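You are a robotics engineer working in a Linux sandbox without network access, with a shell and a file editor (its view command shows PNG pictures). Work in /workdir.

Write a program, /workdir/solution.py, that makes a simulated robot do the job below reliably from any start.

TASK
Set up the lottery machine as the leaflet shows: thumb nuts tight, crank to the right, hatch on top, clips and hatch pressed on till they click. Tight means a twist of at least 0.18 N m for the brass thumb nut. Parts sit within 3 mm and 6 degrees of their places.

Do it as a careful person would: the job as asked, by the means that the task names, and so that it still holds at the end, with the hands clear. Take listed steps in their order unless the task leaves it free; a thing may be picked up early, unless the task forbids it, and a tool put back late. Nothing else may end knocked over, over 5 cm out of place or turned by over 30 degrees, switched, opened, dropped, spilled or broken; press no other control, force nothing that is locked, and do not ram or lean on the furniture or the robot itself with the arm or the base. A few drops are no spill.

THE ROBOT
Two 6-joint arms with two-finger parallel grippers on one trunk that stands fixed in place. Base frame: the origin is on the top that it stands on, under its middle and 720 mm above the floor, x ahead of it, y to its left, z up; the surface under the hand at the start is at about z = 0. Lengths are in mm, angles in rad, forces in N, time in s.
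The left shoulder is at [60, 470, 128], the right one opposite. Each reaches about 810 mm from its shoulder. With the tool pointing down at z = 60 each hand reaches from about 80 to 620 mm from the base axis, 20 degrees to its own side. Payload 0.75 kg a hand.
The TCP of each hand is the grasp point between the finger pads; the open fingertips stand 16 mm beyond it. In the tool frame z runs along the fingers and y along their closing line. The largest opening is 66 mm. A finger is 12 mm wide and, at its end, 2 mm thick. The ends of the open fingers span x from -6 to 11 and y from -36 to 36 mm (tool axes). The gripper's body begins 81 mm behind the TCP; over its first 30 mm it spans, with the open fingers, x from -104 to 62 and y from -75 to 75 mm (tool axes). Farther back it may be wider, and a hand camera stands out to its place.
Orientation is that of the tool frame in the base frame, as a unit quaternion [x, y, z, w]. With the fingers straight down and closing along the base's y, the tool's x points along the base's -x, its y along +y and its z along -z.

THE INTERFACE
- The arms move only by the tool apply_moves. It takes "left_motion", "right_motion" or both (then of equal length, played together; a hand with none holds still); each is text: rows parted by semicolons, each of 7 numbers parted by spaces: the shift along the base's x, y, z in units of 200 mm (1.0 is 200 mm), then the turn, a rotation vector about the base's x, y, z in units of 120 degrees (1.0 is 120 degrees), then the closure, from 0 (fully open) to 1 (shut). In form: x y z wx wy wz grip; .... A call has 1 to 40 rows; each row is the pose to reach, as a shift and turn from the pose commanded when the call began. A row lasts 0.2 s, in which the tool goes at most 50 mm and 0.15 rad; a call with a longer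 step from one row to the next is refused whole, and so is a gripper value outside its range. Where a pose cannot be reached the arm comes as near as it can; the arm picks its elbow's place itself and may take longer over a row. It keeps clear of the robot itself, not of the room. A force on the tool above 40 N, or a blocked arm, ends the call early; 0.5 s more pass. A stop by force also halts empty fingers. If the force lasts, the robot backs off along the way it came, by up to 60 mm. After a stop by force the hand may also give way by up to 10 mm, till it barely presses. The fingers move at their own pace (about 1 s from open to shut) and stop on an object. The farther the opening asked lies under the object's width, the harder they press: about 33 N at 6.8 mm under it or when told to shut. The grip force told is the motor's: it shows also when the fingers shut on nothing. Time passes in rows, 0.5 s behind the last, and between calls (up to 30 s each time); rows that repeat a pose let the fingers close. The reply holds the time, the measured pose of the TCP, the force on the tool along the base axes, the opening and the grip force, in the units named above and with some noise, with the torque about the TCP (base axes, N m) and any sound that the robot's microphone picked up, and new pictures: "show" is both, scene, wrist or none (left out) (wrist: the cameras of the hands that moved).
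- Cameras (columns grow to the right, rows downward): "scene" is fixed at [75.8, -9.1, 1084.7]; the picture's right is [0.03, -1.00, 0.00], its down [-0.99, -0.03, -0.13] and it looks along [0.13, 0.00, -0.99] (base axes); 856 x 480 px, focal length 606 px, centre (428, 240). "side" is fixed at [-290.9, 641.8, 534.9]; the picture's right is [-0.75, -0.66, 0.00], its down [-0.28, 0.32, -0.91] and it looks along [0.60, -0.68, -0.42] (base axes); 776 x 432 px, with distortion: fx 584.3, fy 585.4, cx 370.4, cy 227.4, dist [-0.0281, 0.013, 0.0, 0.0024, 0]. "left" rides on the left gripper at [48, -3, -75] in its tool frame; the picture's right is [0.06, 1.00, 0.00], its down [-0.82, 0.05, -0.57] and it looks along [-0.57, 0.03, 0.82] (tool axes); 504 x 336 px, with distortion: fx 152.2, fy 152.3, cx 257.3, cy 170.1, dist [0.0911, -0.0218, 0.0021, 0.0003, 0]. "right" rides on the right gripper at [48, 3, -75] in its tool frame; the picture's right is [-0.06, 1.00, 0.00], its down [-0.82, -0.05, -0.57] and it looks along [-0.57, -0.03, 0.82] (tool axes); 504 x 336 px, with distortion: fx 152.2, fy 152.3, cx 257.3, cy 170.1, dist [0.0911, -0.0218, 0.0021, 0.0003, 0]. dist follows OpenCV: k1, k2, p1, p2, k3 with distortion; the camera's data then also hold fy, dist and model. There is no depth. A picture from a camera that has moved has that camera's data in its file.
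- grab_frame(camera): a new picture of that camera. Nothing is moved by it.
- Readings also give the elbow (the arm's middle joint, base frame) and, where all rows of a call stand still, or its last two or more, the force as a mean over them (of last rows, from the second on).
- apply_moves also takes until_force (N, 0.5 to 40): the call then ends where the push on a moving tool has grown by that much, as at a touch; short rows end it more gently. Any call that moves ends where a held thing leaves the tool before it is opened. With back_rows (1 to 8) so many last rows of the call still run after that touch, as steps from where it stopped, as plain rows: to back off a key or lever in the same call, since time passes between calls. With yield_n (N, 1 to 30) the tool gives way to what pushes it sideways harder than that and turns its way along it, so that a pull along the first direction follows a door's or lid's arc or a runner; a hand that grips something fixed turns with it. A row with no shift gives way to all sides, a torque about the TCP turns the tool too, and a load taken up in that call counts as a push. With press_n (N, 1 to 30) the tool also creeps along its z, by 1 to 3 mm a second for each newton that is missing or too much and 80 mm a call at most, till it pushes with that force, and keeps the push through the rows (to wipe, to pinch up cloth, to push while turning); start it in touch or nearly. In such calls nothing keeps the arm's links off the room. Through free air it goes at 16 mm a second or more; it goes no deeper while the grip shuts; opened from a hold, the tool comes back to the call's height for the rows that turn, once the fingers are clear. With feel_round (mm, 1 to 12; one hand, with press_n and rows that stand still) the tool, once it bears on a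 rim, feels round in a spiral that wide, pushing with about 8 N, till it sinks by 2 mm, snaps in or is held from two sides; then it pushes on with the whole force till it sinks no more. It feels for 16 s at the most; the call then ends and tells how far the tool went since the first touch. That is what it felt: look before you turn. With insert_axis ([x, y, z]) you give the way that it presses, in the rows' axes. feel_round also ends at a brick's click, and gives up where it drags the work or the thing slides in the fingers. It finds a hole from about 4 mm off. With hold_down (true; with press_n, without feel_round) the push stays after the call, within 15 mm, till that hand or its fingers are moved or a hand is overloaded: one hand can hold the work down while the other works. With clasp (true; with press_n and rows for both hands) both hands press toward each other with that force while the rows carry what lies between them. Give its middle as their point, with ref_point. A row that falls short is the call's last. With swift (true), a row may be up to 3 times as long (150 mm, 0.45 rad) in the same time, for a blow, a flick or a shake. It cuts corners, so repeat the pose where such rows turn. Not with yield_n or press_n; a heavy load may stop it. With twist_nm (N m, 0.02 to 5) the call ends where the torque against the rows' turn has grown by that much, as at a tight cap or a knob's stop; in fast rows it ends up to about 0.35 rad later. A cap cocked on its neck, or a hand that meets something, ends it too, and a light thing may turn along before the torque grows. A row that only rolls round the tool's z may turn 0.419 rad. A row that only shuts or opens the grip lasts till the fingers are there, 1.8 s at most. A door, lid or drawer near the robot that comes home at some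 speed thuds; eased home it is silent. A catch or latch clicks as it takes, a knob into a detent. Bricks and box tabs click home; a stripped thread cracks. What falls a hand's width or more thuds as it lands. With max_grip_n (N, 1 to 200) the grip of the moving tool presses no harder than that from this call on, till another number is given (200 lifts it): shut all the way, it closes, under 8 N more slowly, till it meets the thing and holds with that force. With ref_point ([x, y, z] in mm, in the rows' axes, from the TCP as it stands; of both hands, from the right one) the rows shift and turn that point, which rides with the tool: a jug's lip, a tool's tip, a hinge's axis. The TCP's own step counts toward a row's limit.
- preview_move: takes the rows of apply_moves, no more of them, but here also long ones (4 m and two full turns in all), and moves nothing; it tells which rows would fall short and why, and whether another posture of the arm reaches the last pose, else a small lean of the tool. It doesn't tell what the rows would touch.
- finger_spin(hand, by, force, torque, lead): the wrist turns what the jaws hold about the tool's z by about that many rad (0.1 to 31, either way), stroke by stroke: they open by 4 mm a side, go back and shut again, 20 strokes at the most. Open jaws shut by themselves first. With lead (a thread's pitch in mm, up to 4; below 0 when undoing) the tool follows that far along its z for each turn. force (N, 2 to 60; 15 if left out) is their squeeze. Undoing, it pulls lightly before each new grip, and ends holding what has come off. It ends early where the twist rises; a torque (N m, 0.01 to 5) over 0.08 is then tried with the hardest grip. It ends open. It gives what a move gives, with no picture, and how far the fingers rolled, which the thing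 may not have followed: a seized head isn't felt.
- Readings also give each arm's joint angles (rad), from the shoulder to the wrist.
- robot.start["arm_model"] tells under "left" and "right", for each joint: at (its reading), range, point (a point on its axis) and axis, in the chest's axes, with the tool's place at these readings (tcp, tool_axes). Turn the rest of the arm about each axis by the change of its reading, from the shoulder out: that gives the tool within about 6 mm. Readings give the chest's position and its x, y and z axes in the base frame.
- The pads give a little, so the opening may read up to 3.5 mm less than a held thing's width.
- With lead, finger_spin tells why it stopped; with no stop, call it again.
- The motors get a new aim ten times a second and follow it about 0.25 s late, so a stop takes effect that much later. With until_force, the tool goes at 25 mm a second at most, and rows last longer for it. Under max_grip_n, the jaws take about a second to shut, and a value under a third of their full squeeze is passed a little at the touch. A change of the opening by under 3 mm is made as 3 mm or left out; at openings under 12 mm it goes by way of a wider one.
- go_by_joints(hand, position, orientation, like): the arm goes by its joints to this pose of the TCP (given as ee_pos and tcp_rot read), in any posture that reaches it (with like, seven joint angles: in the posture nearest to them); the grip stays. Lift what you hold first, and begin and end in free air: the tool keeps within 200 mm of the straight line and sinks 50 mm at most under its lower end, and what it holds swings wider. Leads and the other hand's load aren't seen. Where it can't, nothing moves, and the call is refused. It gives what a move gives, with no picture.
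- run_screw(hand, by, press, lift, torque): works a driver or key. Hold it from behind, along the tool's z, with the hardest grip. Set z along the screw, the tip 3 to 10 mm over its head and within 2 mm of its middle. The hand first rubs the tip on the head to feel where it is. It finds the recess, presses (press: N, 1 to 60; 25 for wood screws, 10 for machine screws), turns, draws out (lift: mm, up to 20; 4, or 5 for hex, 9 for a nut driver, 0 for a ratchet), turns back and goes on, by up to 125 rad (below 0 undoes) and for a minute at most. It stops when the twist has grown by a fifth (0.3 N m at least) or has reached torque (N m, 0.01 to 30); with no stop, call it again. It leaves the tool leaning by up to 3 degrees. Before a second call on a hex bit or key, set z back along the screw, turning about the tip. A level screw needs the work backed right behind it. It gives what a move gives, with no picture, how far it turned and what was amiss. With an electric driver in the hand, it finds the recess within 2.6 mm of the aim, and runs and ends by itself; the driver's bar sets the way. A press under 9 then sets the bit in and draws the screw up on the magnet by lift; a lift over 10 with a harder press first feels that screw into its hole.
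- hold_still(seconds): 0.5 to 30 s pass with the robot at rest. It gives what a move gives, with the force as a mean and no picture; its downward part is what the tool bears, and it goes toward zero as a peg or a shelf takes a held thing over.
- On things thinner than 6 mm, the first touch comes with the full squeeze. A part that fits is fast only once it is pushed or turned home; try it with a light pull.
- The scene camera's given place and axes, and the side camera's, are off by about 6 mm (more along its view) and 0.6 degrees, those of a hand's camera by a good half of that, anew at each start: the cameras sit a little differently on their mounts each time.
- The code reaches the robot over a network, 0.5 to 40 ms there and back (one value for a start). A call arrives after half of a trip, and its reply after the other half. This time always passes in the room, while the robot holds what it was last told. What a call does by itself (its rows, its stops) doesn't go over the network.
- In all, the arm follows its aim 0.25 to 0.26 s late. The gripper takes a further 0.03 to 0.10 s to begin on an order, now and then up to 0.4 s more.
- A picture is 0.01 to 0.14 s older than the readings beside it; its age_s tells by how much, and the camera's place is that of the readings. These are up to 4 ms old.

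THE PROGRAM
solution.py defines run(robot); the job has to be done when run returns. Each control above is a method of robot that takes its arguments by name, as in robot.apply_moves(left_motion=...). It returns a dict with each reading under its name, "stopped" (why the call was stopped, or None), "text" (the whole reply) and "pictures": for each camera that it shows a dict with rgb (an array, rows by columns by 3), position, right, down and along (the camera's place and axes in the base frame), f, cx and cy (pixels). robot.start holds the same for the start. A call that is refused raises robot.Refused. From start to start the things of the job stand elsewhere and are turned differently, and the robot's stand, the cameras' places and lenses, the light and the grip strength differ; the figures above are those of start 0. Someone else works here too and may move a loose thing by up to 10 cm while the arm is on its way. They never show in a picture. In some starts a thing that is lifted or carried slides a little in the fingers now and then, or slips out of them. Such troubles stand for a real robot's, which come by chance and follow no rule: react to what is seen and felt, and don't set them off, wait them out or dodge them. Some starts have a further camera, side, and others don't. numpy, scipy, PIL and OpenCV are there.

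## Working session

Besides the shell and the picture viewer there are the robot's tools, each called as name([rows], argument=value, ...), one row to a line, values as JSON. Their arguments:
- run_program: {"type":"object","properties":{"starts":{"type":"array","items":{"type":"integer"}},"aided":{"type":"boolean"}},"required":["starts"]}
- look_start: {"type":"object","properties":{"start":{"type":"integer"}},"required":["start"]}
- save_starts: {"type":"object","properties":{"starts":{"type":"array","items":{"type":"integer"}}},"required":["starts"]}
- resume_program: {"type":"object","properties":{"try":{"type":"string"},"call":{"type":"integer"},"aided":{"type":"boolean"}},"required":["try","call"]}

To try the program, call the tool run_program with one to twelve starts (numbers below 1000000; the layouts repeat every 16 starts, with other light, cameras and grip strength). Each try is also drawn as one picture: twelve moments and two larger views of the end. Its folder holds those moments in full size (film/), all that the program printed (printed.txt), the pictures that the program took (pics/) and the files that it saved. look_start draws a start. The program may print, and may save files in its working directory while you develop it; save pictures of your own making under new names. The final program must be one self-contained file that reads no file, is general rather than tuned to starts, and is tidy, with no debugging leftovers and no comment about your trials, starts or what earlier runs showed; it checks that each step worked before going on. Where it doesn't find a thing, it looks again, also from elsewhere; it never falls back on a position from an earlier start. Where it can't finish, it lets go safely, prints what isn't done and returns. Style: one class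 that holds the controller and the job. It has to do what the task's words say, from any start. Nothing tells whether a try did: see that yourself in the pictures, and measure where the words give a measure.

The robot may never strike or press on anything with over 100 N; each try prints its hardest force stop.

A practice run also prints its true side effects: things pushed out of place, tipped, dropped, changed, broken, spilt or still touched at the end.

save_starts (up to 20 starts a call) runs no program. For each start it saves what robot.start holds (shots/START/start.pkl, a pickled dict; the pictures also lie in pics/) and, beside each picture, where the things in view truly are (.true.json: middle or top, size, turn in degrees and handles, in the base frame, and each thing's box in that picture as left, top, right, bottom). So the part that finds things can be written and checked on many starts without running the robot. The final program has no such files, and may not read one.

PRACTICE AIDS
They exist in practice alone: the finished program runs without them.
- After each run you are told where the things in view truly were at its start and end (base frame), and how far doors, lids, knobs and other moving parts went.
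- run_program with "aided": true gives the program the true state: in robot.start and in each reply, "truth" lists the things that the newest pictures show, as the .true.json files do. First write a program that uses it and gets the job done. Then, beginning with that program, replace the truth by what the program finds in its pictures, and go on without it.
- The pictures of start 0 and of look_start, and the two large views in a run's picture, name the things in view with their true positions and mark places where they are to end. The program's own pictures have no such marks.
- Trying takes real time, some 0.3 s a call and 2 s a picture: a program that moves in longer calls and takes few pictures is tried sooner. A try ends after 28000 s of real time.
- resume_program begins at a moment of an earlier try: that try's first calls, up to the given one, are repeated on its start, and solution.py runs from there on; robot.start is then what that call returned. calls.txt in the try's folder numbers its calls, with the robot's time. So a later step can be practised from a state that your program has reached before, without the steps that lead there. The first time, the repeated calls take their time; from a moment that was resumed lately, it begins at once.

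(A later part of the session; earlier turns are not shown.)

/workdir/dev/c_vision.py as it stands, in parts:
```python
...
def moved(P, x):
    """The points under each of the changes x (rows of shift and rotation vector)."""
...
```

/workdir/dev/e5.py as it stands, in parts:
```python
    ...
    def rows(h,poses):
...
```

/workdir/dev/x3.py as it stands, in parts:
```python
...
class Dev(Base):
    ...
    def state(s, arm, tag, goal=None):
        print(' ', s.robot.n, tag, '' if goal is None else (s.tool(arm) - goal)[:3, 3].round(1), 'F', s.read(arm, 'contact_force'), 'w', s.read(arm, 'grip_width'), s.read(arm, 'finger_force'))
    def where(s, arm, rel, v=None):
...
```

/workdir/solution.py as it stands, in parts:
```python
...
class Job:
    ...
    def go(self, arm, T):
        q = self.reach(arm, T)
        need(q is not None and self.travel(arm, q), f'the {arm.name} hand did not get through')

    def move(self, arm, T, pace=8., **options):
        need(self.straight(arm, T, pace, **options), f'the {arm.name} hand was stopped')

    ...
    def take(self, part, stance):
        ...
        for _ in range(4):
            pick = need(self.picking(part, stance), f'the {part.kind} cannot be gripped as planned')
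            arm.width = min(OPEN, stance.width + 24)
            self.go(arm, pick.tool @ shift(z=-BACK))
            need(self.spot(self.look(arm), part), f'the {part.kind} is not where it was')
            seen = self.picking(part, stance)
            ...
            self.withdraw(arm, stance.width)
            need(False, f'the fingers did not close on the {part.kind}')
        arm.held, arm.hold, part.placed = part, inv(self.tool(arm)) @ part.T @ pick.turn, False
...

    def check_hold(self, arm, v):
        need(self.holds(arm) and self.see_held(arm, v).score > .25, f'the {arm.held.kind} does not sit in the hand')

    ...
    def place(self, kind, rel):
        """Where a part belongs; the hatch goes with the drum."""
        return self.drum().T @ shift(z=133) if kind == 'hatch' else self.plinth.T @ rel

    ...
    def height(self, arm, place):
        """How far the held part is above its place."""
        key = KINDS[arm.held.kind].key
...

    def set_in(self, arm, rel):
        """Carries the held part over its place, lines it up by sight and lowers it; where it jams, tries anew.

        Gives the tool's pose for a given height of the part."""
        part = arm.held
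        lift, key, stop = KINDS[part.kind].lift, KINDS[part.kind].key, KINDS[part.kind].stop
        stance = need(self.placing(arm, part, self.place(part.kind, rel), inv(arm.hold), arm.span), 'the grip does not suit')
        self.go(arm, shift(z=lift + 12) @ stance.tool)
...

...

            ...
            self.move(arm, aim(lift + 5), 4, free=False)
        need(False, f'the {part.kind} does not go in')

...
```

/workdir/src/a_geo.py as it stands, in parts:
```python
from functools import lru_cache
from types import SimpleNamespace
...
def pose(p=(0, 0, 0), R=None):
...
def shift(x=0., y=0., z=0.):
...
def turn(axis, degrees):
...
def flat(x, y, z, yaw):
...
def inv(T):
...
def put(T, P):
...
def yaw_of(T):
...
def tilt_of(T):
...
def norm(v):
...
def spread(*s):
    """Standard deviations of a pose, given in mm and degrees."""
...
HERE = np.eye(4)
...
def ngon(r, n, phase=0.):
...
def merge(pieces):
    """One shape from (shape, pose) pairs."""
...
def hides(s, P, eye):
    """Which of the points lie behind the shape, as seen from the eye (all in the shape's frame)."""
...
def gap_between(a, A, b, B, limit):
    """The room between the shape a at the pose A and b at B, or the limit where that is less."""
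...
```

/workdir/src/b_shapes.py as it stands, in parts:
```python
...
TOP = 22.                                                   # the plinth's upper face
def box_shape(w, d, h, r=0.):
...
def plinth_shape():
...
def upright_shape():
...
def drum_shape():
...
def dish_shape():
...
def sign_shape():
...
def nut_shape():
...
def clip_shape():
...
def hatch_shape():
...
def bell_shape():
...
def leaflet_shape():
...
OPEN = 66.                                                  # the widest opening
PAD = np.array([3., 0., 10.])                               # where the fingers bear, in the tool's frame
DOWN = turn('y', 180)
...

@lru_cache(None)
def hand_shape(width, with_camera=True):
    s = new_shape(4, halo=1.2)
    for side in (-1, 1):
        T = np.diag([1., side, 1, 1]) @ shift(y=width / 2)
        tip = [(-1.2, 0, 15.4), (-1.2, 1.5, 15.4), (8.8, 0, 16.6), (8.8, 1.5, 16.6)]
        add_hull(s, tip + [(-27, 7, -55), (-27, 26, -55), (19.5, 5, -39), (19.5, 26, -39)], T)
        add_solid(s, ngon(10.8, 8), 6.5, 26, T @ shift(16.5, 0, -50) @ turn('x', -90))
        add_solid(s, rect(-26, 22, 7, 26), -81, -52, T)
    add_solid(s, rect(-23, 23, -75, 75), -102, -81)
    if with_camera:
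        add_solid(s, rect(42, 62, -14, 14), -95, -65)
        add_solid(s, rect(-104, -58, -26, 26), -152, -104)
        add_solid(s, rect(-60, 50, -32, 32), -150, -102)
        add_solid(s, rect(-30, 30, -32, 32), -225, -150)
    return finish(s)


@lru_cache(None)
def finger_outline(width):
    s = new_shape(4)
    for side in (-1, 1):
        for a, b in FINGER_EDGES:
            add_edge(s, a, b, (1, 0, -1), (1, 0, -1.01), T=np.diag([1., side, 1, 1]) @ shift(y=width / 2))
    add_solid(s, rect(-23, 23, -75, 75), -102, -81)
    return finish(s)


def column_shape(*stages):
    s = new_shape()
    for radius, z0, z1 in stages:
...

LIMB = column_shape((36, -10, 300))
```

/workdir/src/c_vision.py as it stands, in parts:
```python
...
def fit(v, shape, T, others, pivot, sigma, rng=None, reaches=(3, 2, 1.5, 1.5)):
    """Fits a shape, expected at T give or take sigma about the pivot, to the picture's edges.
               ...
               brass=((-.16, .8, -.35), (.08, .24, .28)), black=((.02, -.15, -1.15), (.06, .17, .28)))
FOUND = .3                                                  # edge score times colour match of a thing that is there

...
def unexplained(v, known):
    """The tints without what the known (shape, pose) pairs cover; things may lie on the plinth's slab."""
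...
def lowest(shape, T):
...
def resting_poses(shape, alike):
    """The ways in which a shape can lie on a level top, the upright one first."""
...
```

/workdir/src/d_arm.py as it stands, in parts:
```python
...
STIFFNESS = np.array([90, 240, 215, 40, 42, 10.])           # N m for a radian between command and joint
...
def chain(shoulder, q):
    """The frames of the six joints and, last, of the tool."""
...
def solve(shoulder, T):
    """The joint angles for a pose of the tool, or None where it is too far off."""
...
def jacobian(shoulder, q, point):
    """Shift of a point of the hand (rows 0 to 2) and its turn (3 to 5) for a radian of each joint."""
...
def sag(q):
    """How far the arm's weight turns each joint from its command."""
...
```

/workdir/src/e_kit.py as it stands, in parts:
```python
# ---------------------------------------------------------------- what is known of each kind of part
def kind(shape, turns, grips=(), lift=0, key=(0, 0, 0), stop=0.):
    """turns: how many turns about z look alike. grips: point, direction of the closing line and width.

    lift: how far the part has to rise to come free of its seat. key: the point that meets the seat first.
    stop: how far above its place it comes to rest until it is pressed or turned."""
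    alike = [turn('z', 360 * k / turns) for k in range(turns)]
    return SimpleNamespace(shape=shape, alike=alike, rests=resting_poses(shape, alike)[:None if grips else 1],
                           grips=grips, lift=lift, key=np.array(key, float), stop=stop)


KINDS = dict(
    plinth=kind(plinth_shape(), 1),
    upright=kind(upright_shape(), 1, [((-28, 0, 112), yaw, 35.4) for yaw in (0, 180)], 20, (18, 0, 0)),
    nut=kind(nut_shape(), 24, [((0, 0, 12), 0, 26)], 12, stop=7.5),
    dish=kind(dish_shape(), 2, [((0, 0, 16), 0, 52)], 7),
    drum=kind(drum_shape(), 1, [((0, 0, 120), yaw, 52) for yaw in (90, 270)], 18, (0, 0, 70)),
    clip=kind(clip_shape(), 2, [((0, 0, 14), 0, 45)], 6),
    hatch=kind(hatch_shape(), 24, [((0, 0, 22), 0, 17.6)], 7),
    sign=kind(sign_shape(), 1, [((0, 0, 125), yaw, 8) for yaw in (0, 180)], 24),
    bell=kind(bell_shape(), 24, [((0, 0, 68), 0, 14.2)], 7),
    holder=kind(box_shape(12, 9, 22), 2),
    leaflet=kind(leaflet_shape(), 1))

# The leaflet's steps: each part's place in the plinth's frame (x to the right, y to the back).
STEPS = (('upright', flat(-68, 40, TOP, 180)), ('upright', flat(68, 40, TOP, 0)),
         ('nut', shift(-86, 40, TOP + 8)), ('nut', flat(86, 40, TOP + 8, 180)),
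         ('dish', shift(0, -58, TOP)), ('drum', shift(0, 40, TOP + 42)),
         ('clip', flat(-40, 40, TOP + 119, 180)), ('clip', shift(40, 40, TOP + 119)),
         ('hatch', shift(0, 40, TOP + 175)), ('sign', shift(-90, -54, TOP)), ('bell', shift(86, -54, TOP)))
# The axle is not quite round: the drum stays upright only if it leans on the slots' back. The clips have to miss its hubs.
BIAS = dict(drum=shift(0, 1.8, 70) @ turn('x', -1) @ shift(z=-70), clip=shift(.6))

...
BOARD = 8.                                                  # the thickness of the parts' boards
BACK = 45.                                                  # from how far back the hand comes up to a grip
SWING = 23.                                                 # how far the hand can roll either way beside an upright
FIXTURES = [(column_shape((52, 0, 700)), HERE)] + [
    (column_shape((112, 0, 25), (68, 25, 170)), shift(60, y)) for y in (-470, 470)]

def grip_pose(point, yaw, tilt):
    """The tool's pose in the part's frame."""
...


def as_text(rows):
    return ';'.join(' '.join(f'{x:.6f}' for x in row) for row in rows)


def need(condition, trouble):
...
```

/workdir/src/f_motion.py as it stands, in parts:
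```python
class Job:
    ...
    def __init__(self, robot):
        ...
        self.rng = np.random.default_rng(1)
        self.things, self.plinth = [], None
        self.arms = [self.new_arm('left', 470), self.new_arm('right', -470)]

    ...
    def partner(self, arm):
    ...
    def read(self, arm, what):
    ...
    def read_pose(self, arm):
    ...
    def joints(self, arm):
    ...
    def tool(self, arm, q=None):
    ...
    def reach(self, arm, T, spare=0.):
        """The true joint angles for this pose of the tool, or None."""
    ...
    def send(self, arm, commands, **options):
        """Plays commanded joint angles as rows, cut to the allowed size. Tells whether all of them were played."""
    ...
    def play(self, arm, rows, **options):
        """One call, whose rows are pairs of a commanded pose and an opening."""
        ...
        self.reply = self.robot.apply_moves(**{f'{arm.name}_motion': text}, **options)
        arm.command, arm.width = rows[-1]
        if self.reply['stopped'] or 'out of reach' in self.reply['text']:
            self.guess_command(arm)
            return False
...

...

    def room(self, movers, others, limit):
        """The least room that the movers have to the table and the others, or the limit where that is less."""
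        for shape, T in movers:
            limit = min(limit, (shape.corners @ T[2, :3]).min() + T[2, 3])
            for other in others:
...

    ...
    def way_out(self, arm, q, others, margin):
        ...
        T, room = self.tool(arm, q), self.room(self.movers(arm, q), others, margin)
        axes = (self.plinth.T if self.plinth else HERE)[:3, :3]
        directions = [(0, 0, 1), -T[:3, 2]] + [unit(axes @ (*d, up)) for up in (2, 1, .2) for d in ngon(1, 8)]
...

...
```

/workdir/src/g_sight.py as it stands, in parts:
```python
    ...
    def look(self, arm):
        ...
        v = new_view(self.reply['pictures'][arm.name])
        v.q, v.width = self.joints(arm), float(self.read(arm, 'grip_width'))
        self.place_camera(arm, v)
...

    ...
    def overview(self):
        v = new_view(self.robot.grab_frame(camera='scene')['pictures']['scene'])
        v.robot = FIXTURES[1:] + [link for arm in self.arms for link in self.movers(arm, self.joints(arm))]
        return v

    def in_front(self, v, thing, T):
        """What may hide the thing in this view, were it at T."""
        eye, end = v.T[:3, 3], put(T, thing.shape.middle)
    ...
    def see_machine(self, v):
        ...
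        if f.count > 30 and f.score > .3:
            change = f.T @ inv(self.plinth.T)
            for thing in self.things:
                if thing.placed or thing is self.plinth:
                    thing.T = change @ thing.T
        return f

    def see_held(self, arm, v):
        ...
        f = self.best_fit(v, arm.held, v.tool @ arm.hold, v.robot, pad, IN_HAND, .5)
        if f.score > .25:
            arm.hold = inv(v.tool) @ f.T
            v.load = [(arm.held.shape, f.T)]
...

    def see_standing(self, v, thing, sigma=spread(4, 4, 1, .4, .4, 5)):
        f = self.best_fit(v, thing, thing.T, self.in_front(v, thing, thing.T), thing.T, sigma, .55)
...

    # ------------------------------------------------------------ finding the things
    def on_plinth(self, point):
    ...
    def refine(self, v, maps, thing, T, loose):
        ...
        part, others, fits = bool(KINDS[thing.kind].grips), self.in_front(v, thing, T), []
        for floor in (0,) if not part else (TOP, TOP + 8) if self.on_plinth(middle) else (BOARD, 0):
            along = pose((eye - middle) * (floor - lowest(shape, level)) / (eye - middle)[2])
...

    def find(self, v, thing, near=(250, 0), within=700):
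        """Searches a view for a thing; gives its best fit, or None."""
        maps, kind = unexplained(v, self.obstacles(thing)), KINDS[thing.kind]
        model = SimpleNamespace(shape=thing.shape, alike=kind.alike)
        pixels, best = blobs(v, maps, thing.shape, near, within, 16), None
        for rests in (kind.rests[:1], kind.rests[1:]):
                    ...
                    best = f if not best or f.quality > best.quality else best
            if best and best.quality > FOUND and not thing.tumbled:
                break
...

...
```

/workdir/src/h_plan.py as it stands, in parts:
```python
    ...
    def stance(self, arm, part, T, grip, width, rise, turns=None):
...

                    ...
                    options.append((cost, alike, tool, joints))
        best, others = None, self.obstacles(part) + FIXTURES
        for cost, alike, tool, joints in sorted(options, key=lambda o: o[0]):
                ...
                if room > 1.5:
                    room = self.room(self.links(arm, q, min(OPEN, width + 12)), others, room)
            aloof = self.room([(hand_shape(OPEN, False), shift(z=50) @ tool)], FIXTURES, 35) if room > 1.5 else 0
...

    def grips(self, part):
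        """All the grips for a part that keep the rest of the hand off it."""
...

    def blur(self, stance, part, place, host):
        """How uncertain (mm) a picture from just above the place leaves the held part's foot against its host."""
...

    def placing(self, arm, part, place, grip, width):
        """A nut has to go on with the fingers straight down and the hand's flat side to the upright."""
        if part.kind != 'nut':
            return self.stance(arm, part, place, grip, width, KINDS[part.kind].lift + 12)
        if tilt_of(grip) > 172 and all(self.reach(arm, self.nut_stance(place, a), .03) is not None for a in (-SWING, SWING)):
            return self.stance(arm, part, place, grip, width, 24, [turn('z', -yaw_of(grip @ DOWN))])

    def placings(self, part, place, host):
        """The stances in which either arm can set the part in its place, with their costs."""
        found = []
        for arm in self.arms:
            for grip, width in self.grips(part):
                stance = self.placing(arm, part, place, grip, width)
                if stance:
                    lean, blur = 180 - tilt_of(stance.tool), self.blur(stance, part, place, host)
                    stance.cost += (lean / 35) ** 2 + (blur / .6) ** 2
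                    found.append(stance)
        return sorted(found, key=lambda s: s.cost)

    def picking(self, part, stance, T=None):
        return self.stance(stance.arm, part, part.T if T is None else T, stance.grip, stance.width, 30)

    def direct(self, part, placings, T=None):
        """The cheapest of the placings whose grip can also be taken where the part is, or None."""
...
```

View /workdir/tmp/m.png

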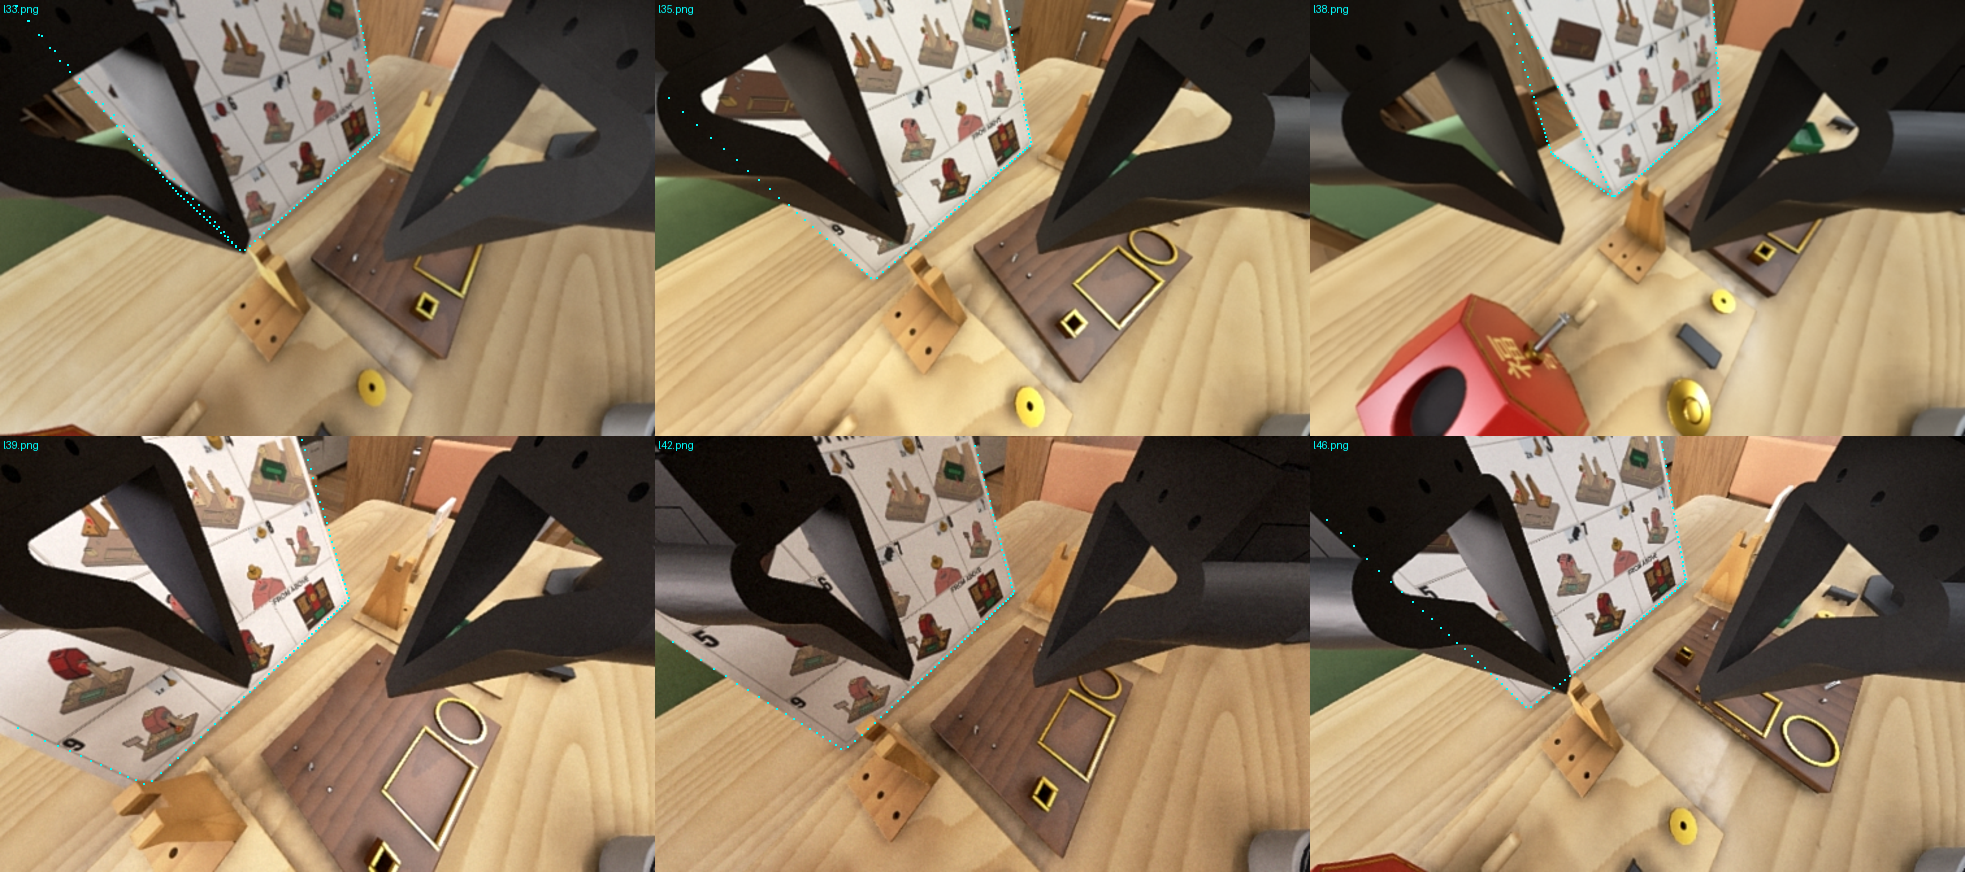

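```bash
cd /workdir; cp -r src tmp/src_before_flow; python3 - <<'E'
def sub(f,a,b,n=1):
    s=open(f).read(); assert a in s,(f,a); open(f,'w').write(s.replace(a,b,n))
def cut(f,a,b,new):
    s=open(f).read(); i=s.index(a); j=s.index(b,i) if b else len(s); open(f,'w').write(s[:i]+new+s[j:])

# ---- kit
cut('src/e_kit.py',"def kind(shape","# The leaflet's steps",'''def kind(shape, turns, grips=(), lift=0, key=(0, 0, 0), stop=0.):
    """turns: how many turns about z look alike. grips: point, closing line and width, the usual one first.

    lift: how far the part has to rise to come free of its seat. key: the point that meets the seat first.
    stop: how far above its place it comes to rest until it is pressed or turned."""
    alike = [turn('z', 360 * k / turns) for k in range(turns)]
    return SimpleNamespace(shape=shape, alike=alike, rests=resting_poses(shape, alike)[:None if grips else 1],
                           grips=grips, lift=lift, key=np.array(key, float), stop=stop)


KINDS = dict(
    plinth=kind(plinth_shape(), 1),
    leaflet=kind(leaflet_shape(), 1),
    holder=kind(box_shape(12, 9, 22), 2),
    upright=kind(upright_shape(), 1, [((-28, 0, 112), 'y', 35.4), ((-28, 0, 85), 'x', 13.8)], 20, (18, 0, 0)),
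    nut=kind(nut_shape(), 24, [((0, 0, 12), 'y', 26)], 12, stop=7.),
    dish=kind(dish_shape(), 2, [((0, 0, 16), 'y', 52), ((0, 0, 8), 'y', 52), ((0, 0, 11), 'z', 22)], 7),
    drum=kind(drum_shape(), 1, [((0, y, 70 + z), 'x', 52) for z, y in ngon(50, 8)], 18, (0, 0, 70)),
    clip=kind(clip_shape(), 2, [((0, 0, 14), 'y', 45), ((0, 0, 9), 'y', 45), ((0, 0, 12), 'x', 18)], 6),
    hatch=kind(hatch_shape(), 24, [((0, 0, 22), 'y', 17.6), ((0, 0, 9), 'y', 42)], 7),
    sign=kind(sign_shape(), 2, [((0, 0, 125), 'y', 8), ((0, 0, 80), 'x', 13.6)], 24),
    bell=kind(bell_shape(), 24, [((0, 0, 68), 'y', 14.2)], 7))

# What stands on the table, in the order in which it is looked for: the plainest first.
KIT = 'plinth leaflet drum dish hatch nut nut bell upright upright sign clip clip'.split()
LOOKOUTS = [(x, side * y) for x, y in ((330, 100), (330, 300), (120, 250), (150, 80)) for side in (1, -1)]

''')
sub('src/e_kit.py',"turn('x', -1) @ shift(z=-70)","turn('x', -2) @ shift(z=-70)")
cut('src/e_kit.py',"def grip_pose(","def as_text",'''@lru_cache(None)
def grips(name, spare):
    """The tool's poses in a part's frame, with their widths, that keep the rest of the hand off the part.

    The spare ones, some of them shallow, are for a part that has fallen over."""
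    part, found = KINDS[name], []
    for point, line, width in part.grips[:None if spare else 1]:
        across = shift(*point) @ dict(x=turn('z', 90), y=HERE, z=turn('x', 90))[line]
        for flip in (0, 180)[:1 + (len(part.alike) == 1 or line == 'z')]:
            for tilt in range(-180, 180, 15) if spare else range(-130, 131, 10):
                grip = across @ turn('z', flip) @ turn('y', tilt) @ DOWN @ shift(*-PAD)
                if gap_between(hand_shape(min(OPEN, width + 12)), grip, part.shape, HERE, 5) > 4:
                    found += [(grip @ shift(z=-short), width) for short in (0, 4)[:1 + spare]]
    return found


def steady(shape, rest):
    """Whether a shape that is set down in this resting pose will stay so."""
    corners, middle = put(rest, shape.corners), put(rest, shape.centroid)
    feet = corners[corners[:, 2] < .5, :2]
    sides = ConvexHull(np.vstack([feet + d for d in ngon(.1, 3)])).equations
    return -(sides[:, :2] @ middle[:2] + sides[:, 2]).max() > .12 * middle[2]


def new_thing(name, T=None):
    """place: where on the plinth a part has been set. tumbled: whether it may lie any way up."""
    return SimpleNamespace(kind=name, shape=KINDS[name].shape, T=T, place=None, tumbled=False)


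''')
sub('src/c_vision.py',"FOUND = .3                                                  # edge score times colour match of a thing that is there",
 "FOUND, SURE = .3, .42                                       # edge score times colour match of a thing that is there")

# ---- motion
sub('src/f_motion.py',"        self.things, self.plinth = [], None\n","""        self.things = [new_thing(name) for name in KIT]
        self.plinth, self.drum = (self.things[KIT.index(name)] for name in ('plinth', 'drum'))
        self.spots, self.clicked = [], False
""")
sub('src/f_motion.py',"""        arm.command, arm.width = rows[-1]
""","""        arm.command, arm.width = rows[-1]
        self.clicked |= 'snap' in self.reply['text']
""")
sub('src/f_motion.py',"""    def room(self, movers, others, limit):
        \"\"\"The least room that the movers have to the table and the others, or the limit where that is less.\"\"\"
        for shape, T in movers:
            limit = min(limit, (shape.corners @ T[2, :3]).min() + T[2, 3])""","""    def room(self, movers, others, limit, floor=BOARD):
        \"\"\"The least room that the movers have to the floor and the others, or the limit where that is less.\"\"\"
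        for shape, T in movers:
            limit = min(limit, lowest(shape, T) - floor)""")
sub('src/f_motion.py',"axes = (self.plinth.T if self.plinth else HERE)[:3, :3]","axes = (HERE if self.plinth.T is None else self.plinth.T)[:3, :3]")

# ---- sight
sub('src/g_sight.py',"""        v.robot = FIXTURES[1:] + [link for arm in self.arms for link in self.movers(arm, self.joints(arm))]
""","""        v.robot = FIXTURES[1:]
        for arm in self.arms:
            q = self.joints(arm)
            v.robot += self.movers(arm, q) + [(UPPER_ARM, chain(arm.base, q)[1])]
""")
sub('src/b_shapes.py',"LIMB = column_shape((36, -10, 300))","LIMB, UPPER_ARM = column_shape((36, -10, 300)), column_shape((30, 0, 260), (60, 260, 350))")
sub('src/g_sight.py',"""            change = f.T @ inv(self.plinth.T)
            for thing in self.things:
                if thing.placed or thing is self.plinth:
                    thing.T = change @ thing.T
        return f
""","""            self.move_machine(f.T)
        return f

    def move_machine(self, T):
        for thing in self.things:
            if thing.place is not None:
                thing.T = T @ inv(self.plinth.T) @ thing.T
        self.plinth.T = T
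""")
sub('src/g_sight.py',"""        if f.score > .25:
            arm.hold""","""        if f.score < .4:
            slid = [fit(v, arm.held.shape, v.tool @ arm.hold, v.robot, pad, spread(6, .7, 6, 2, 20, 2), self.rng) for _ in range(4)]
            f = max([f] + [g for g in slid if g.score > f.score + .05], key=lambda g: g.score)
        if f.score > .25:
            arm.hold""")
cut('src/g_sight.py',"    def see_standing(","    # ------------------------------------------------------------ finding",'''    def see_part(self, v, part, sigma):
        """Corrects the pose of a part on the machine. Tells whether it was seen."""
        pivot = part.T @ shift(*KINDS[part.kind].key)
        f = self.best_fit(v, part, part.T, self.in_front(v, part, part.T), pivot, sigma, .55)
        if f.score > .3:
            part.T = f.T
        return f.score > .3

    def see_drum(self, v):
        return self.see_part(v, self.drum, spread(1.5, 1.5, .7, 8, .3, .4))

    def see_seat(self, v, name):
        f = self.see_machine(v)
        need(self.see_drum(v) if name == 'hatch' else f.score > .3 and f.count > 30, 'the machine is not where it was')

''')
sub('src/g_sight.py',"for floor in (0,) if not part else","for floor in (shape.low[2],) if not part else")
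sub('src/g_sight.py',"""    def find(self, v, thing, near=(250, 0), within=700):
        \"\"\"Searches a view for a thing; gives its best fit, or None.\"\"\"
        maps, kind = unexplained(v, self.obstacles(thing)), KINDS[thing.kind]
        model = SimpleNamespace(shape=thing.shape, alike=kind.alike)
""","""    def find(self, v, maps, thing, near, within):
        \"\"\"Searches a view for a thing; gives its best fit, or None.\"\"\"
        kind = KINDS[thing.kind]
        model = SimpleNamespace(shape=thing.shape, alike=kind.alike)
""")
sub('src/g_sight.py',"if best and best.quality > FOUND and not thing.tumbled:","if best and best.quality > (.55 if thing.tumbled else SURE):")
open('src/g_sight.py','a').write('''
    def spot(self, v, thing, within=150, least=FOUND, slack=0):
        """Looks for a thing where it was, then round about, and notes a change of over slack mm. Gives the fit's quality."""
        maps, known = unexplained(v, self.obstacles(thing)), thing.T is not None
        best = self.refine(v, maps, thing, thing.T, 5) if known else None
        if not best or best.quality < (.55 if thing.tumbled else SURE):
            f = self.find(v, maps, thing, *((put(thing.T, thing.shape.centroid), within) if known else ((250, 0), 700)))
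            best = f if f and (not best or f.quality > best.quality + .05 and f.quality > least) else best
        if not best or best.quality < FOUND:
            return 0.
        if not (known and self.alike(thing, thing.T, best.T, slack, slack)):
            if thing is self.plinth:
                self.move_machine(flat(*best.T[:2, 3], 0, yaw_of(best.T)))
            else:
                thing.T = best.T
        return best.quality

    def review(self):
        """Looks from above for whatever is missing or has been moved. Gives the things that were seen."""
        v, seen = self.overview(), []
        for thing in list(self.things):
            if thing.place is None and thing.kind in KIT and not any(thing is arm.held for arm in self.arms):
                hidden = thing.T is not None and np.mean([hides(s, put(inv(T) @ thing.T, thing.shape.skin), put(inv(T), v.T[:3, 3]))
                                                          for s, T in v.robot], 1).sum() > .25
                if not hidden and self.spot(v, thing, 300 if thing.tumbled else 150, .38, 7):
                    seen.append(thing)
        return seen

    def look_around(self, things):
        """Searches for things with the hands' cameras, from above where they were and then all over the table."""
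        best = {id(thing): 0. for thing in things}
        for x, y in [thing.T[:2, 3] for thing in things if thing.T is not None] + LOOKOUTS:
            arm = self.arms[int(y < 0)]
            wanted = [thing for thing in things if best[id(thing)] < SURE]
            if not wanted:
                break
            self.park(self.partner(arm))
            azimuth = np.degrees(np.arctan2(y - arm.base[1], x - arm.base[0]))
            postures = [self.reach(arm, flat(x, y, z, azimuth) @ shift(-back) @ DOWN, .05) for z in (220, 290) for back in (0, 60)]
            q = next((q for q in postures if q is not None and self.room(self.movers(arm, q), self.surroundings(arm), 30) >= 30), None)
            if q is not None and self.travel(arm, q, 30):
                v = self.look(arm)
                for thing in wanted:
                    best[id(thing)] = max(best[id(thing)], self.spot(v, thing, 700, max(FOUND, best[id(thing)])))
        for arm in self.arms:
            self.park(arm)
        return all(best.values())
''')

# ---- plan
sub('src/h_plan.py',"best, others = None, self.obstacles(part) + FIXTURES","best, others, floor = None, self.obstacles(part) + FIXTURES, np.clip(lowest(part.shape, T), 0, BOARD)")
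sub('src/h_plan.py',"room = self.room(self.links(arm, q, min(OPEN, width + 12)), others, room)","room = self.room(self.links(arm, q, min(OPEN, width + 12)), others, room, floor - 1)")
cut('src/h_plan.py',"    def grips(self, part):","    def blur(","")
cut('src/h_plan.py',"    def placing(self","    def direct(",'''    def placing(self, arm, part, place, grip, width):
        """A nut has to go on with the fingers straight down and the hand's flat side to the upright."""
        if part.kind != 'nut':
            return self.stance(arm, part, place, grip, width, KINDS[part.kind].lift + 12)
        if tilt_of(grip) > 173 and all(self.reach(arm, self.nut_stance(place, a), .03) is not None for a in (-SWING, SWING)):
            return self.stance(arm, part, place, grip, width, 24, [turn('z', -yaw_of(grip @ DOWN))])

    def placings(self, part, place, spare=False):
        """The stances in which either arm can set the part in its place, with their costs."""
        found, host = [], self.drum if part.kind == 'hatch' else self.plinth
        for arm in self.arms:
            for grip, width in grips(part.kind, spare):
                stance = self.placing(arm, part, place, grip, width)
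                if stance:
                    lean, blur = 180 - tilt_of(stance.tool), self.blur(stance, part, place, host)
                    stance.cost += (lean / 35) ** 2 + (blur / .6) ** 2
                    found.append(stance)
        return sorted(found, key=lambda s: s.cost)

    def picking(self, part, stance, T=None):
        return self.stance(stance.arm, part, part.T if T is None else T, stance.grip, stance.width, 30)

''')
open('src/h_plan.py','a').write('''
    def landings(self, part, rest):
        """Free poses in which the part can be set down to rest so: where the largest parts have stood."""
        others = self.obstacles(part) + FIXTURES
        centred = shift(*-put(rest, part.shape.centroid)[:2]) @ rest
        yaws = range(0, 360 // len(KINDS[part.kind].alike) if tilt_of(rest) < 1 else 360, 20)
        poses = [flat(*spot, yaw) @ centred for _, spot in sorted(self.spots)[-5:] for yaw in yaws]
        return (T for T in self.rng.permutation(poses) if self.room([(part.shape, T)], others, 10, -20) >= 10)

    def stopover(self, part, holds, rest, placings=None):
        """A good stance, in one of these holds, to set the part down in such a rest; from there one of the placings has to work."""
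        found = []
        for T in self.landings(part, rest):
            for hold in holds:
                stance = self.picking(part, hold, T)
                if stance and self.allowed(stance):
                    if placings is None or self.direct(part, placings[:10], T):
                        stance.cost += hold.cost + ((180 - tilt_of(stance.tool)) / 45) ** 2
                        found.append(stance)
                    break
            if len(found) == 6:
                break
        return min(found, key=lambda s: s.cost, default=None)

    def holds_on(self, part, spare):
        """The stances in which either arm can take the part as it lies, the easiest first."""
        found = [self.stance(arm, part, part.T, grip, width, 30) for arm in self.arms for grip, width in grips(part.kind, spare)]
        for stance in filter(None, found):
            stance.cost += ((180 - tilt_of(stance.tool)) / 45) ** 2
        return [s for s in sorted(filter(None, found), key=lambda s: s.cost)[:60] if self.allowed(s)]

    def steady_rests(self, part):
        return sorted((rest for rest in KINDS[part.kind].rests if steady(part.shape, rest)), key=tilt_of)

    def plan(self, parts, place):
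        """The part to take next and the stance to bring it to, and whether that is its place or a stopover."""
        placings = self.placings(parts[0], place)
        for part in parts:
            if stance := self.direct(part, placings):
                return part, stance, True
        for spare in (False, True):
            for part in parts:
                holds, rests = self.holds_on(part, spare), self.steady_rests(part)
                if tilt_of(rests[0]) < 1 and (stance := self.stopover(part, holds, rests[0], placings)):
                    return part, stance, False
        placings = self.placings(part, place, True)
        if stance := self.direct(part, placings):
            return part, stance, True
        for rest in rests:
            better = tilt_of(rest) < tilt_of(part.T) - 30
            if stance := self.stopover(part, holds, rest, None if better else placings):
                return part, stance, False
        need(False, f'there is no way to bring the {part.kind} to its place')
''')
E
cat > src/i_steps.py <<'E'

    # ------------------------------------------------------------ picking up and setting down
    def go(self, arm, T):
        q = self.reach(arm, T)
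        need(q is not None and self.travel(arm, q), f'the {arm.name} hand did not get through')

    def move(self, arm, T, pace=8., **options):
        need(self.straight(arm, T, pace, **options), f'the {arm.name} hand was stopped')

    def close_on(self, arm, width):
        self.set_fingers(arm, 0)
        arm.span = self.set_fingers(arm, 0) if self.read(arm, 'finger_force') < 15 else self.read(arm, 'grip_width')
        self.doubt_command(arm, 1.5, .3)
        return abs(arm.span + 1 - width) < 4.5

    def holds(self, arm):
        return arm.held is not None and abs(self.read(arm, 'grip_width') - arm.span) < 4

    def check_hold(self, arm, v):
        need(self.holds(arm) and self.see_held(arm, v).score > .25, f'the {arm.held.kind} does not sit in the hand')

    def grasp(self, part, stance):
        """Looks at the part from just before the grip, and closes the fingers on it."""
        arm, pick = stance.arm, self.picking(part, stance)
        self.park(self.partner(arm))
        for _ in range(4):
            arm.width = min(OPEN, stance.width + 24)
            self.go(arm, need(pick, f'the {part.kind} cannot be gripped as planned').tool @ shift(z=-BACK))
            v = self.look(arm)
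            need(self.spot(v, part) if part.place is None else self.see_drum(v), f'the {part.kind} is not where it was')
            pick = self.picking(part, stance)
            if pick and self.miss(arm, pick.tool @ shift(z=-BACK), [PAD, (0, 40, 0)]) < 10:
                break
        else:
            need(False, f'the {part.kind} is seen in another place at each look')
        arm.width = min(OPEN, stance.width + 14)
        self.move(arm, pick.tool @ shift(z=-BACK + 12))
        self.move(arm, pick.tool)
        self.settle(arm, pick.tool, within=1.3, tries=2)
        if not self.close_on(arm, stance.width):
            self.withdraw(arm, stance.width)
            need(False, f'the fingers did not close on the {part.kind}')
        arm.held, arm.hold = part, inv(self.tool(arm)) @ part.T @ pick.turn

    def take(self, part, stance):
        """Picks the part up and sees how it sits in the hand. Where it stood there is now room to set things down."""
        self.grasp(part, stance)
        foot = lowest(part.shape, part.T)
        if part.kind == 'sign' and tilt_of(part.T) < 10 and foot < TOP - 5:
            self.things.append(new_thing('holder', part.T))
        elif tilt_of(part.T) < 3 and foot < TOP - 5:
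            self.spots.append((part.shape.radius, (*put(part.T, part.shape.centroid)[:2], foot)))
        self.move(stance.arm, shift(z=30) @ self.tool(stance.arm))
        self.check_hold(stance.arm, self.look(stance.arm))
        part.tumbled = False

    def withdraw(self, arm, width):
        if arm.held:
            arm.held.T, arm.held = self.tool(arm) @ arm.hold, None
        self.set_fingers(arm, width + 13)
        self.doubt_command(arm, 1.5, .3)
        self.straight(arm, self.tool(arm) @ shift(z=-BACK), 8)

    def set_down(self, arm, T):
        """Lowers the held part at this pose until it bears, and lets go."""
        self.go(arm, shift(z=30) @ T @ inv(arm.hold))
        if self.holds(arm):
            self.see_held(arm, self.look(arm))
        goal = T @ inv(arm.hold)
        self.settle(arm, shift(z=14) @ goal, within=1.)
        for up in range(7, -12, -3):
            self.move(arm, shift(z=up) @ goal, 3, free=False)
            if (above := (self.tool(arm) - goal)[2, 3]) > up + 2.5:
                self.move(arm, shift(z=above) @ goal, 3, free=False)
                break
        self.withdraw(arm, arm.span)

    # ------------------------------------------------------------ setting a part in its place
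    def place(self, name, rel):
        """Where a part belongs; the hatch goes with the drum."""
        return self.drum.T @ shift(z=133) if name == 'hatch' else self.plinth.T @ rel

    def height(self, arm, place):
        """How far the held part is above its place."""
        key = KINDS[arm.held.kind].key
        return put(inv(place) @ self.tool(arm) @ arm.hold, key)[2] - key[2]

    def set_in(self, arm, rel):
        """Carries the held part over its place, lines it up by sight and lowers it; where it jams, tries anew.

        Gives the tool's pose that has the part in its place."""
        part = arm.held
        lift, key, stop = KINDS[part.kind].lift, KINDS[part.kind].key, KINDS[part.kind].stop

        def suits():
            return need(self.placing(arm, part, self.place(part.kind, rel), inv(arm.hold), arm.span), 'the grip does not suit')

        def aim(up):
            return self.place(part.kind, rel) @ BIAS.get(part.kind, HERE) @ shift(*aside, up) @ stance.turn @ inv(arm.hold)

        stance = suits()
        self.go(arm, shift(z=lift + 12) @ stance.tool)
        for attempt in range(7):
            aside = ngon(.9, 5)[attempt * 2 % 5] * (attempt > 1)
            for _ in range(5):
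                v = self.look(arm)
                self.check_hold(arm, v)
                self.see_seat(v, part.kind)
                if self.miss(arm, aim(lift + 3), [put(arm.hold, key), (0, 0, -100)]) > 22:
                    stance = suits()
                    self.go(arm, shift(z=lift + 12) @ stance.tool)
                    continue
                off = self.miss(arm, aim(lift + 3), [put(arm.hold, key)])
                self.settle(arm, aim(lift + 3), [put(arm.hold, key)], .7)
                if off < 1.6:
                    break
            self.clicked = False
            for up in [*np.arange(lift - 6, stop - 1, -7), stop - 3]:
                self.move(arm, aim(up), 3, free=False)
                if self.height(arm, self.place(part.kind, rel)) > max(up + 3.4, stop + 3) and not self.clicked:
                    break
            else:
                return aim(0)
            self.move(arm, aim(lift + 5), 4, free=False)
        need(False, f'the {part.kind} does not go in')

    def press_home(self, arm, goal, place):
        """Pushes the held part toward its place, harder step by step, until there is a click."""
        q = solve(arm.base, goal)
        lead = -place[:3, 2] @ jacobian(arm.base, q, put(place, (0, 0, 7)))[:3] / 1000 / STIFFNESS
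        for force in (7, 12, 16, 20, 23, 26, 29, 32, 35, 38):
            if self.clicked or not self.send(arm, [q - sag(q) + lead * force] * 2):
                break
        self.send(arm, [q - sag(q) + lead] * 2)
        return self.clicked

    def sits(self, arm, part):
        """Looks whether the part that the hand has just let go is in its place."""
        v = self.look(arm)
        self.see_seat(v, part.kind)
        if part is self.drum:
            return self.see_drum(v) and norm(put(part.T - self.plinth.T @ part.place, (0, 0, 70))) < 3
        return self.see_part(v, part, spread(2, 2, 3, 3, 3, 3)) and self.alike(part, part.T, self.place(part.kind, part.place), 2.7, 5)

    def join(self, host, part):
        """From here on the part counts as a piece of its host."""
        T = part.place if host is self.plinth else shift(z=133)
        host.shape = merge([(host.shape, HERE), (part.shape, T)])
        self.things = [thing for thing in self.things if thing is not part]

    def bring(self, name, rel):
        """Picks up a part of this kind in a grip that suits its place, by way of stopovers if need be."""
        for _ in range(4):
            place = self.place(name, rel)
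            parts = [t for t in self.things if t.kind == name and t.place is None and t.T is not None]
            need(parts, f'no {name} is in sight')
            part, stance, final = self.plan(sorted(parts, key=lambda t: norm((t.T - place)[:3, 3])), place)
            self.take(part, stance)
            if final:
                return stance.arm
            self.set_down(stance.arm, stance.tool @ inv(stance.grip))
        need(False, f'the {name} cannot be got into a grip that suits')

    def mount(self, name, rel):
        """Fetches a part and puts it on the machine."""
        arm = self.bring(name, rel)
        part, goal = arm.held, self.set_in(arm, rel)
        if name == 'nut':
            self.roll(arm, (-SWING, 0, 0), (-SWING, 0, 0), (0, 0, 0), (SWING, 0, 0), (SWING, 0, 0))
            part.T, part.place, arm.held = self.plinth.T @ rel @ shift(z=KINDS[name].stop), rel, None
            return self.set_fingers(arm, 36)
        clicked = name in ('clip', 'hatch') and self.press_home(arm, goal, self.place(name, rel))
        self.withdraw(arm, arm.span)
        part.place = rel
        if not (self.sits(arm, part) and name not in ('clip', 'hatch') or clicked):
            part.place = None
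            need(False, f'the {name} does not sit in its place')
        if name in ('upright', 'hatch'):
            self.join(self.plinth if name == 'upright' else self.drum, part)

    # ------------------------------------------------------------ the nuts
    def nut_stance(self, T, angle):
        return T @ turn('z', angle) @ shift(1.5, 0, 22) @ DOWN

    def roll(self, arm, *rows):
        """Each row gives a clockwise roll about the fingers, a push along them and an opening. Gives the last twist."""
        done = self.play(arm, [(arm.command @ turn('z', angle) @ shift(z=push), width) for angle, push, width in rows])
        return -self.read(arm, 'moment') @ self.read_pose(arm)[:3, 2] if done else np.inf

    def centre_on(self, arm, nut, angle):
        """Looks at the nut on its stud and brings the open fingers round it. Gives its height and the tool's pose."""
        self.set_fingers(arm, 36)
        for _ in range(3):
            v = self.look(arm)
            self.see_seat(v, 'nut')
            need(self.see_part(v, nut, spread(1, 1, 2, 2, 2, .1)), 'the nut is not on its stud')
            seat = self.plinth.T @ nut.place
            x, y, up = put(inv(seat), put(nut.T, (0, 0, 12))) - (0, 0, 12)
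            if np.hypot(x, y) > 3.5 or up > 11:
                nut.place = None
                need(False, 'the nut is not on its stud')
            goal = self.nut_stance(seat @ shift(x, y, max(up, 0)), angle)
            off = self.miss(arm, goal, [PAD])
            self.settle(arm, goal, [PAD, (0, 30, -60)], .7)
            if off < 4:
                break
        return up, goal

    def run_down(self, arm, nut, running):
        """Turns the nut in strokes, which the upright keeps short, until it will not follow. Notes the strokes' twists."""
        for batch in range(14):
            up, goal = self.centre_on(arm, nut, -SWING)
            push = 3. * (up > KINDS['nut'].stop - 1.6)
            for _ in range(7):
                back = [(0, 0, 33), (-SWING, 0, 33), (-2 * SWING, 0, 33), (-2 * SWING, 0, 33), (-2 * SWING, 0, 22)]
                ahead = [(-2 * SWING, push, 22)] * bool(push) + [(-SWING, push, 22), (0, push, 22), (0, push, 22)]
                twist = self.roll(arm, *back, *ahead)
                walked = norm((put(self.tool(arm), PAD) - put(goal, PAD))[:2])
                if push and twist < np.inf:
                    self.roll(arm, (0, 0, 33), (0, -push, 33))
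                if up < 2.5 and (twist > np.median(running) + .15 or walked > 3):
                    return
                running.append(min(twist, .3))
                if walked > 1.8 or twist == np.inf:
                    break

    def tighten(self, arm, nut, running):
        """Turns on in the hardest grip, by small steps, until the twist has risen well past what is asked for."""
        up, _ = self.centre_on(arm, nut, SWING - 5)
        need(self.close_on(arm, 26), 'the fingers did not close on the nut')
        start, turned, rise, most = self.tool(arm), 0., 0., 0.
        while most < .28 and turned < 2 * SWING - 8 and self.miss(arm, start, [PAD]) < 3:
            step = 1.4 if rise < .06 else .6
            rise = self.roll(arm, (step, 0, 0), (step, 0, 0)) - running
            turned, most = turned + step, max(most, rise)
            need(rise < np.inf, 'the hand was stopped at the nut')
        self.roll(arm, (-1, 0, 0), (-1, 0, 36))
        return most > .22 and up < 1.5

    def screw_down(self, nut):
        """Runs the nut down its stud and tightens it."""
        seat = self.plinth.T @ nut.place
        arm = min(self.arms, key=lambda a: self.miss(a, self.nut_stance(seat, 0), [PAD]))
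        if self.miss(arm, self.nut_stance(seat, 0), [PAD]) > 20:
            grip = inv(seat) @ self.nut_stance(seat, 0)
            stances = [self.placing(a, nut, seat, grip, 26) for a in self.arms]
            arm = min(need([s for s in stances if s], 'the nut is out of reach'), key=lambda s: s.cost).arm
            self.park(self.partner(arm))
            arm.width = 36
            self.go(arm, shift(z=BACK) @ seat @ grip)
        running = [.13]
        for _ in range(4):
            self.run_down(arm, nut, running)
            if self.tighten(arm, nut, np.median(running)):
                self.move(arm, self.nut_stance(self.plinth.T @ nut.place, 0))
                return self.withdraw(arm, 23)
        need(False, 'the nut does not get tight')

    # ------------------------------------------------------------ the drum
    def right_drum(self):
        """Turns the drum back where it has rolled, until it is seen to stay with its hatch on top."""
        for _ in range(5):
            place = self.plinth.T @ self.drum.place
            stances = [s for s in self.placings(self.drum, place) if self.picking(self.drum, s) and self.allowed(s)]
            stance = need(stances, 'the drum is out of reach')[0]
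            arm = stance.arm
            self.park(self.partner(arm))
            arm.width = OPEN
            self.go(arm, stance.tool @ shift(z=-BACK))
            v = self.look(arm)
            self.see_seat(v, 'hatch')
            if tilt_of(self.drum.T) < 3.5:
                return
            self.grasp(self.drum, stance)
            for _ in range(2):
                v = self.look(arm)
                self.check_hold(arm, v)
                self.see_machine(v)
                self.move(arm, self.plinth.T @ self.drum.place @ BIAS['drum'] @ shift(z=-1) @ inv(arm.hold), 3, free=False)
            self.withdraw(arm, arm.span)
        need(False, 'the drum does not stay upright')

    # ------------------------------------------------------------ the job
    def survey(self):
        """Finds the things, and learns how each arm truly stands to the plinth."""
        for arm in self.arms:
            self.park(arm)
        self.review()
        self.look_around([thing for thing in self.things if thing.T is None])
        need(self.plinth.T is not None, 'the plinth is not in sight')
        for arm in self.arms:
            for _ in range(3):
                before, done = self.plinth.T, self.calibrate(arm)
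                self.park(arm)
                self.review()
                if done and self.plinth.T is before:
                    break
            else:
                need(False, f'the {arm.name} hand does not make out the plinth')

    def recover(self, name):
        """Frees the hands after a trouble, and finds out where the machine and the parts of this kind now are."""
        for arm in self.arms:
            part = arm.held
            if part and (self.set_fingers(arm, 0), self.holds(arm))[1] and part.place is not None:
                self.withdraw(arm, arm.span)
            elif part and not self.holds(arm):
                T = self.tool(arm) @ arm.hold
                part.T, part.tumbled, arm.held = shift(z=-lowest(part.shape, T)) @ T, True, None
            elif not part and arm.width < 36:
                self.set_fingers(arm, self.read(arm, 'grip_width') + 10)
            self.park(arm)
        seen = self.review()
        self.look_around([t for t in self.things if (t.kind == name or t is self.plinth) and t.place is None
                          and not any(t is other for other in seen + [arm.held for arm in self.arms])])
        for arm in self.arms:
            if arm.held:
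                self.put_away(arm)

    def put_away(self, arm):
        part = arm.held
        self.see_held(arm, self.look(arm))
        hold = SimpleNamespace(arm=arm, grip=inv(arm.hold), width=arm.span, cost=0)
        stance = next(filter(None, (self.stopover(part, [hold], rest) for rest in self.steady_rests(part))), None)
        self.set_down(arm, need(stance, f'there is no room to set the {part.kind} down').tool @ arm.hold)
        self.park(arm)

    def persist(self, name, work):
        """Does a piece of work; after a trouble, sorts things out and does it anew. Tells whether it got done."""
        for attempt in range(9):
            try:
                if attempt:
                    self.recover(name)
                work()
                return True
            except (RuntimeError, self.robot.Refused) as trouble:
                print(f'{name}: {trouble}')
        return False

    def step(self, name, rel):
        def part():
            return next((thing for thing in self.things if thing.place is rel), None)

        if not part():
            self.review()
            self.mount(name, rel)
        if name == 'nut':
            self.screw_down(part())

    def run(self):
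        work = [('survey', self.survey)]
        for name, rel in STEPS:
            work += [('drum', self.right_drum)] * (name == 'hatch') + [(name, partial(self.step, name, rel))]
        work += [('drum', self.right_drum)]
        while work and self.persist(*work[0]):
            del work[0]
        for arm in self.arms:
            self.park(arm)
        if work:
            print('Not done:', ', '.join(name for name, _ in work))
E
sed -i 's/^from functools import lru_cache/from functools import lru_cache, partial/' src/a_geo.py; grep -n "placed" src/[a-y]*.py
```

```text
src/g_sight.py:4:        """A picture of the hand's camera, placed by the arm's calibration."""
```

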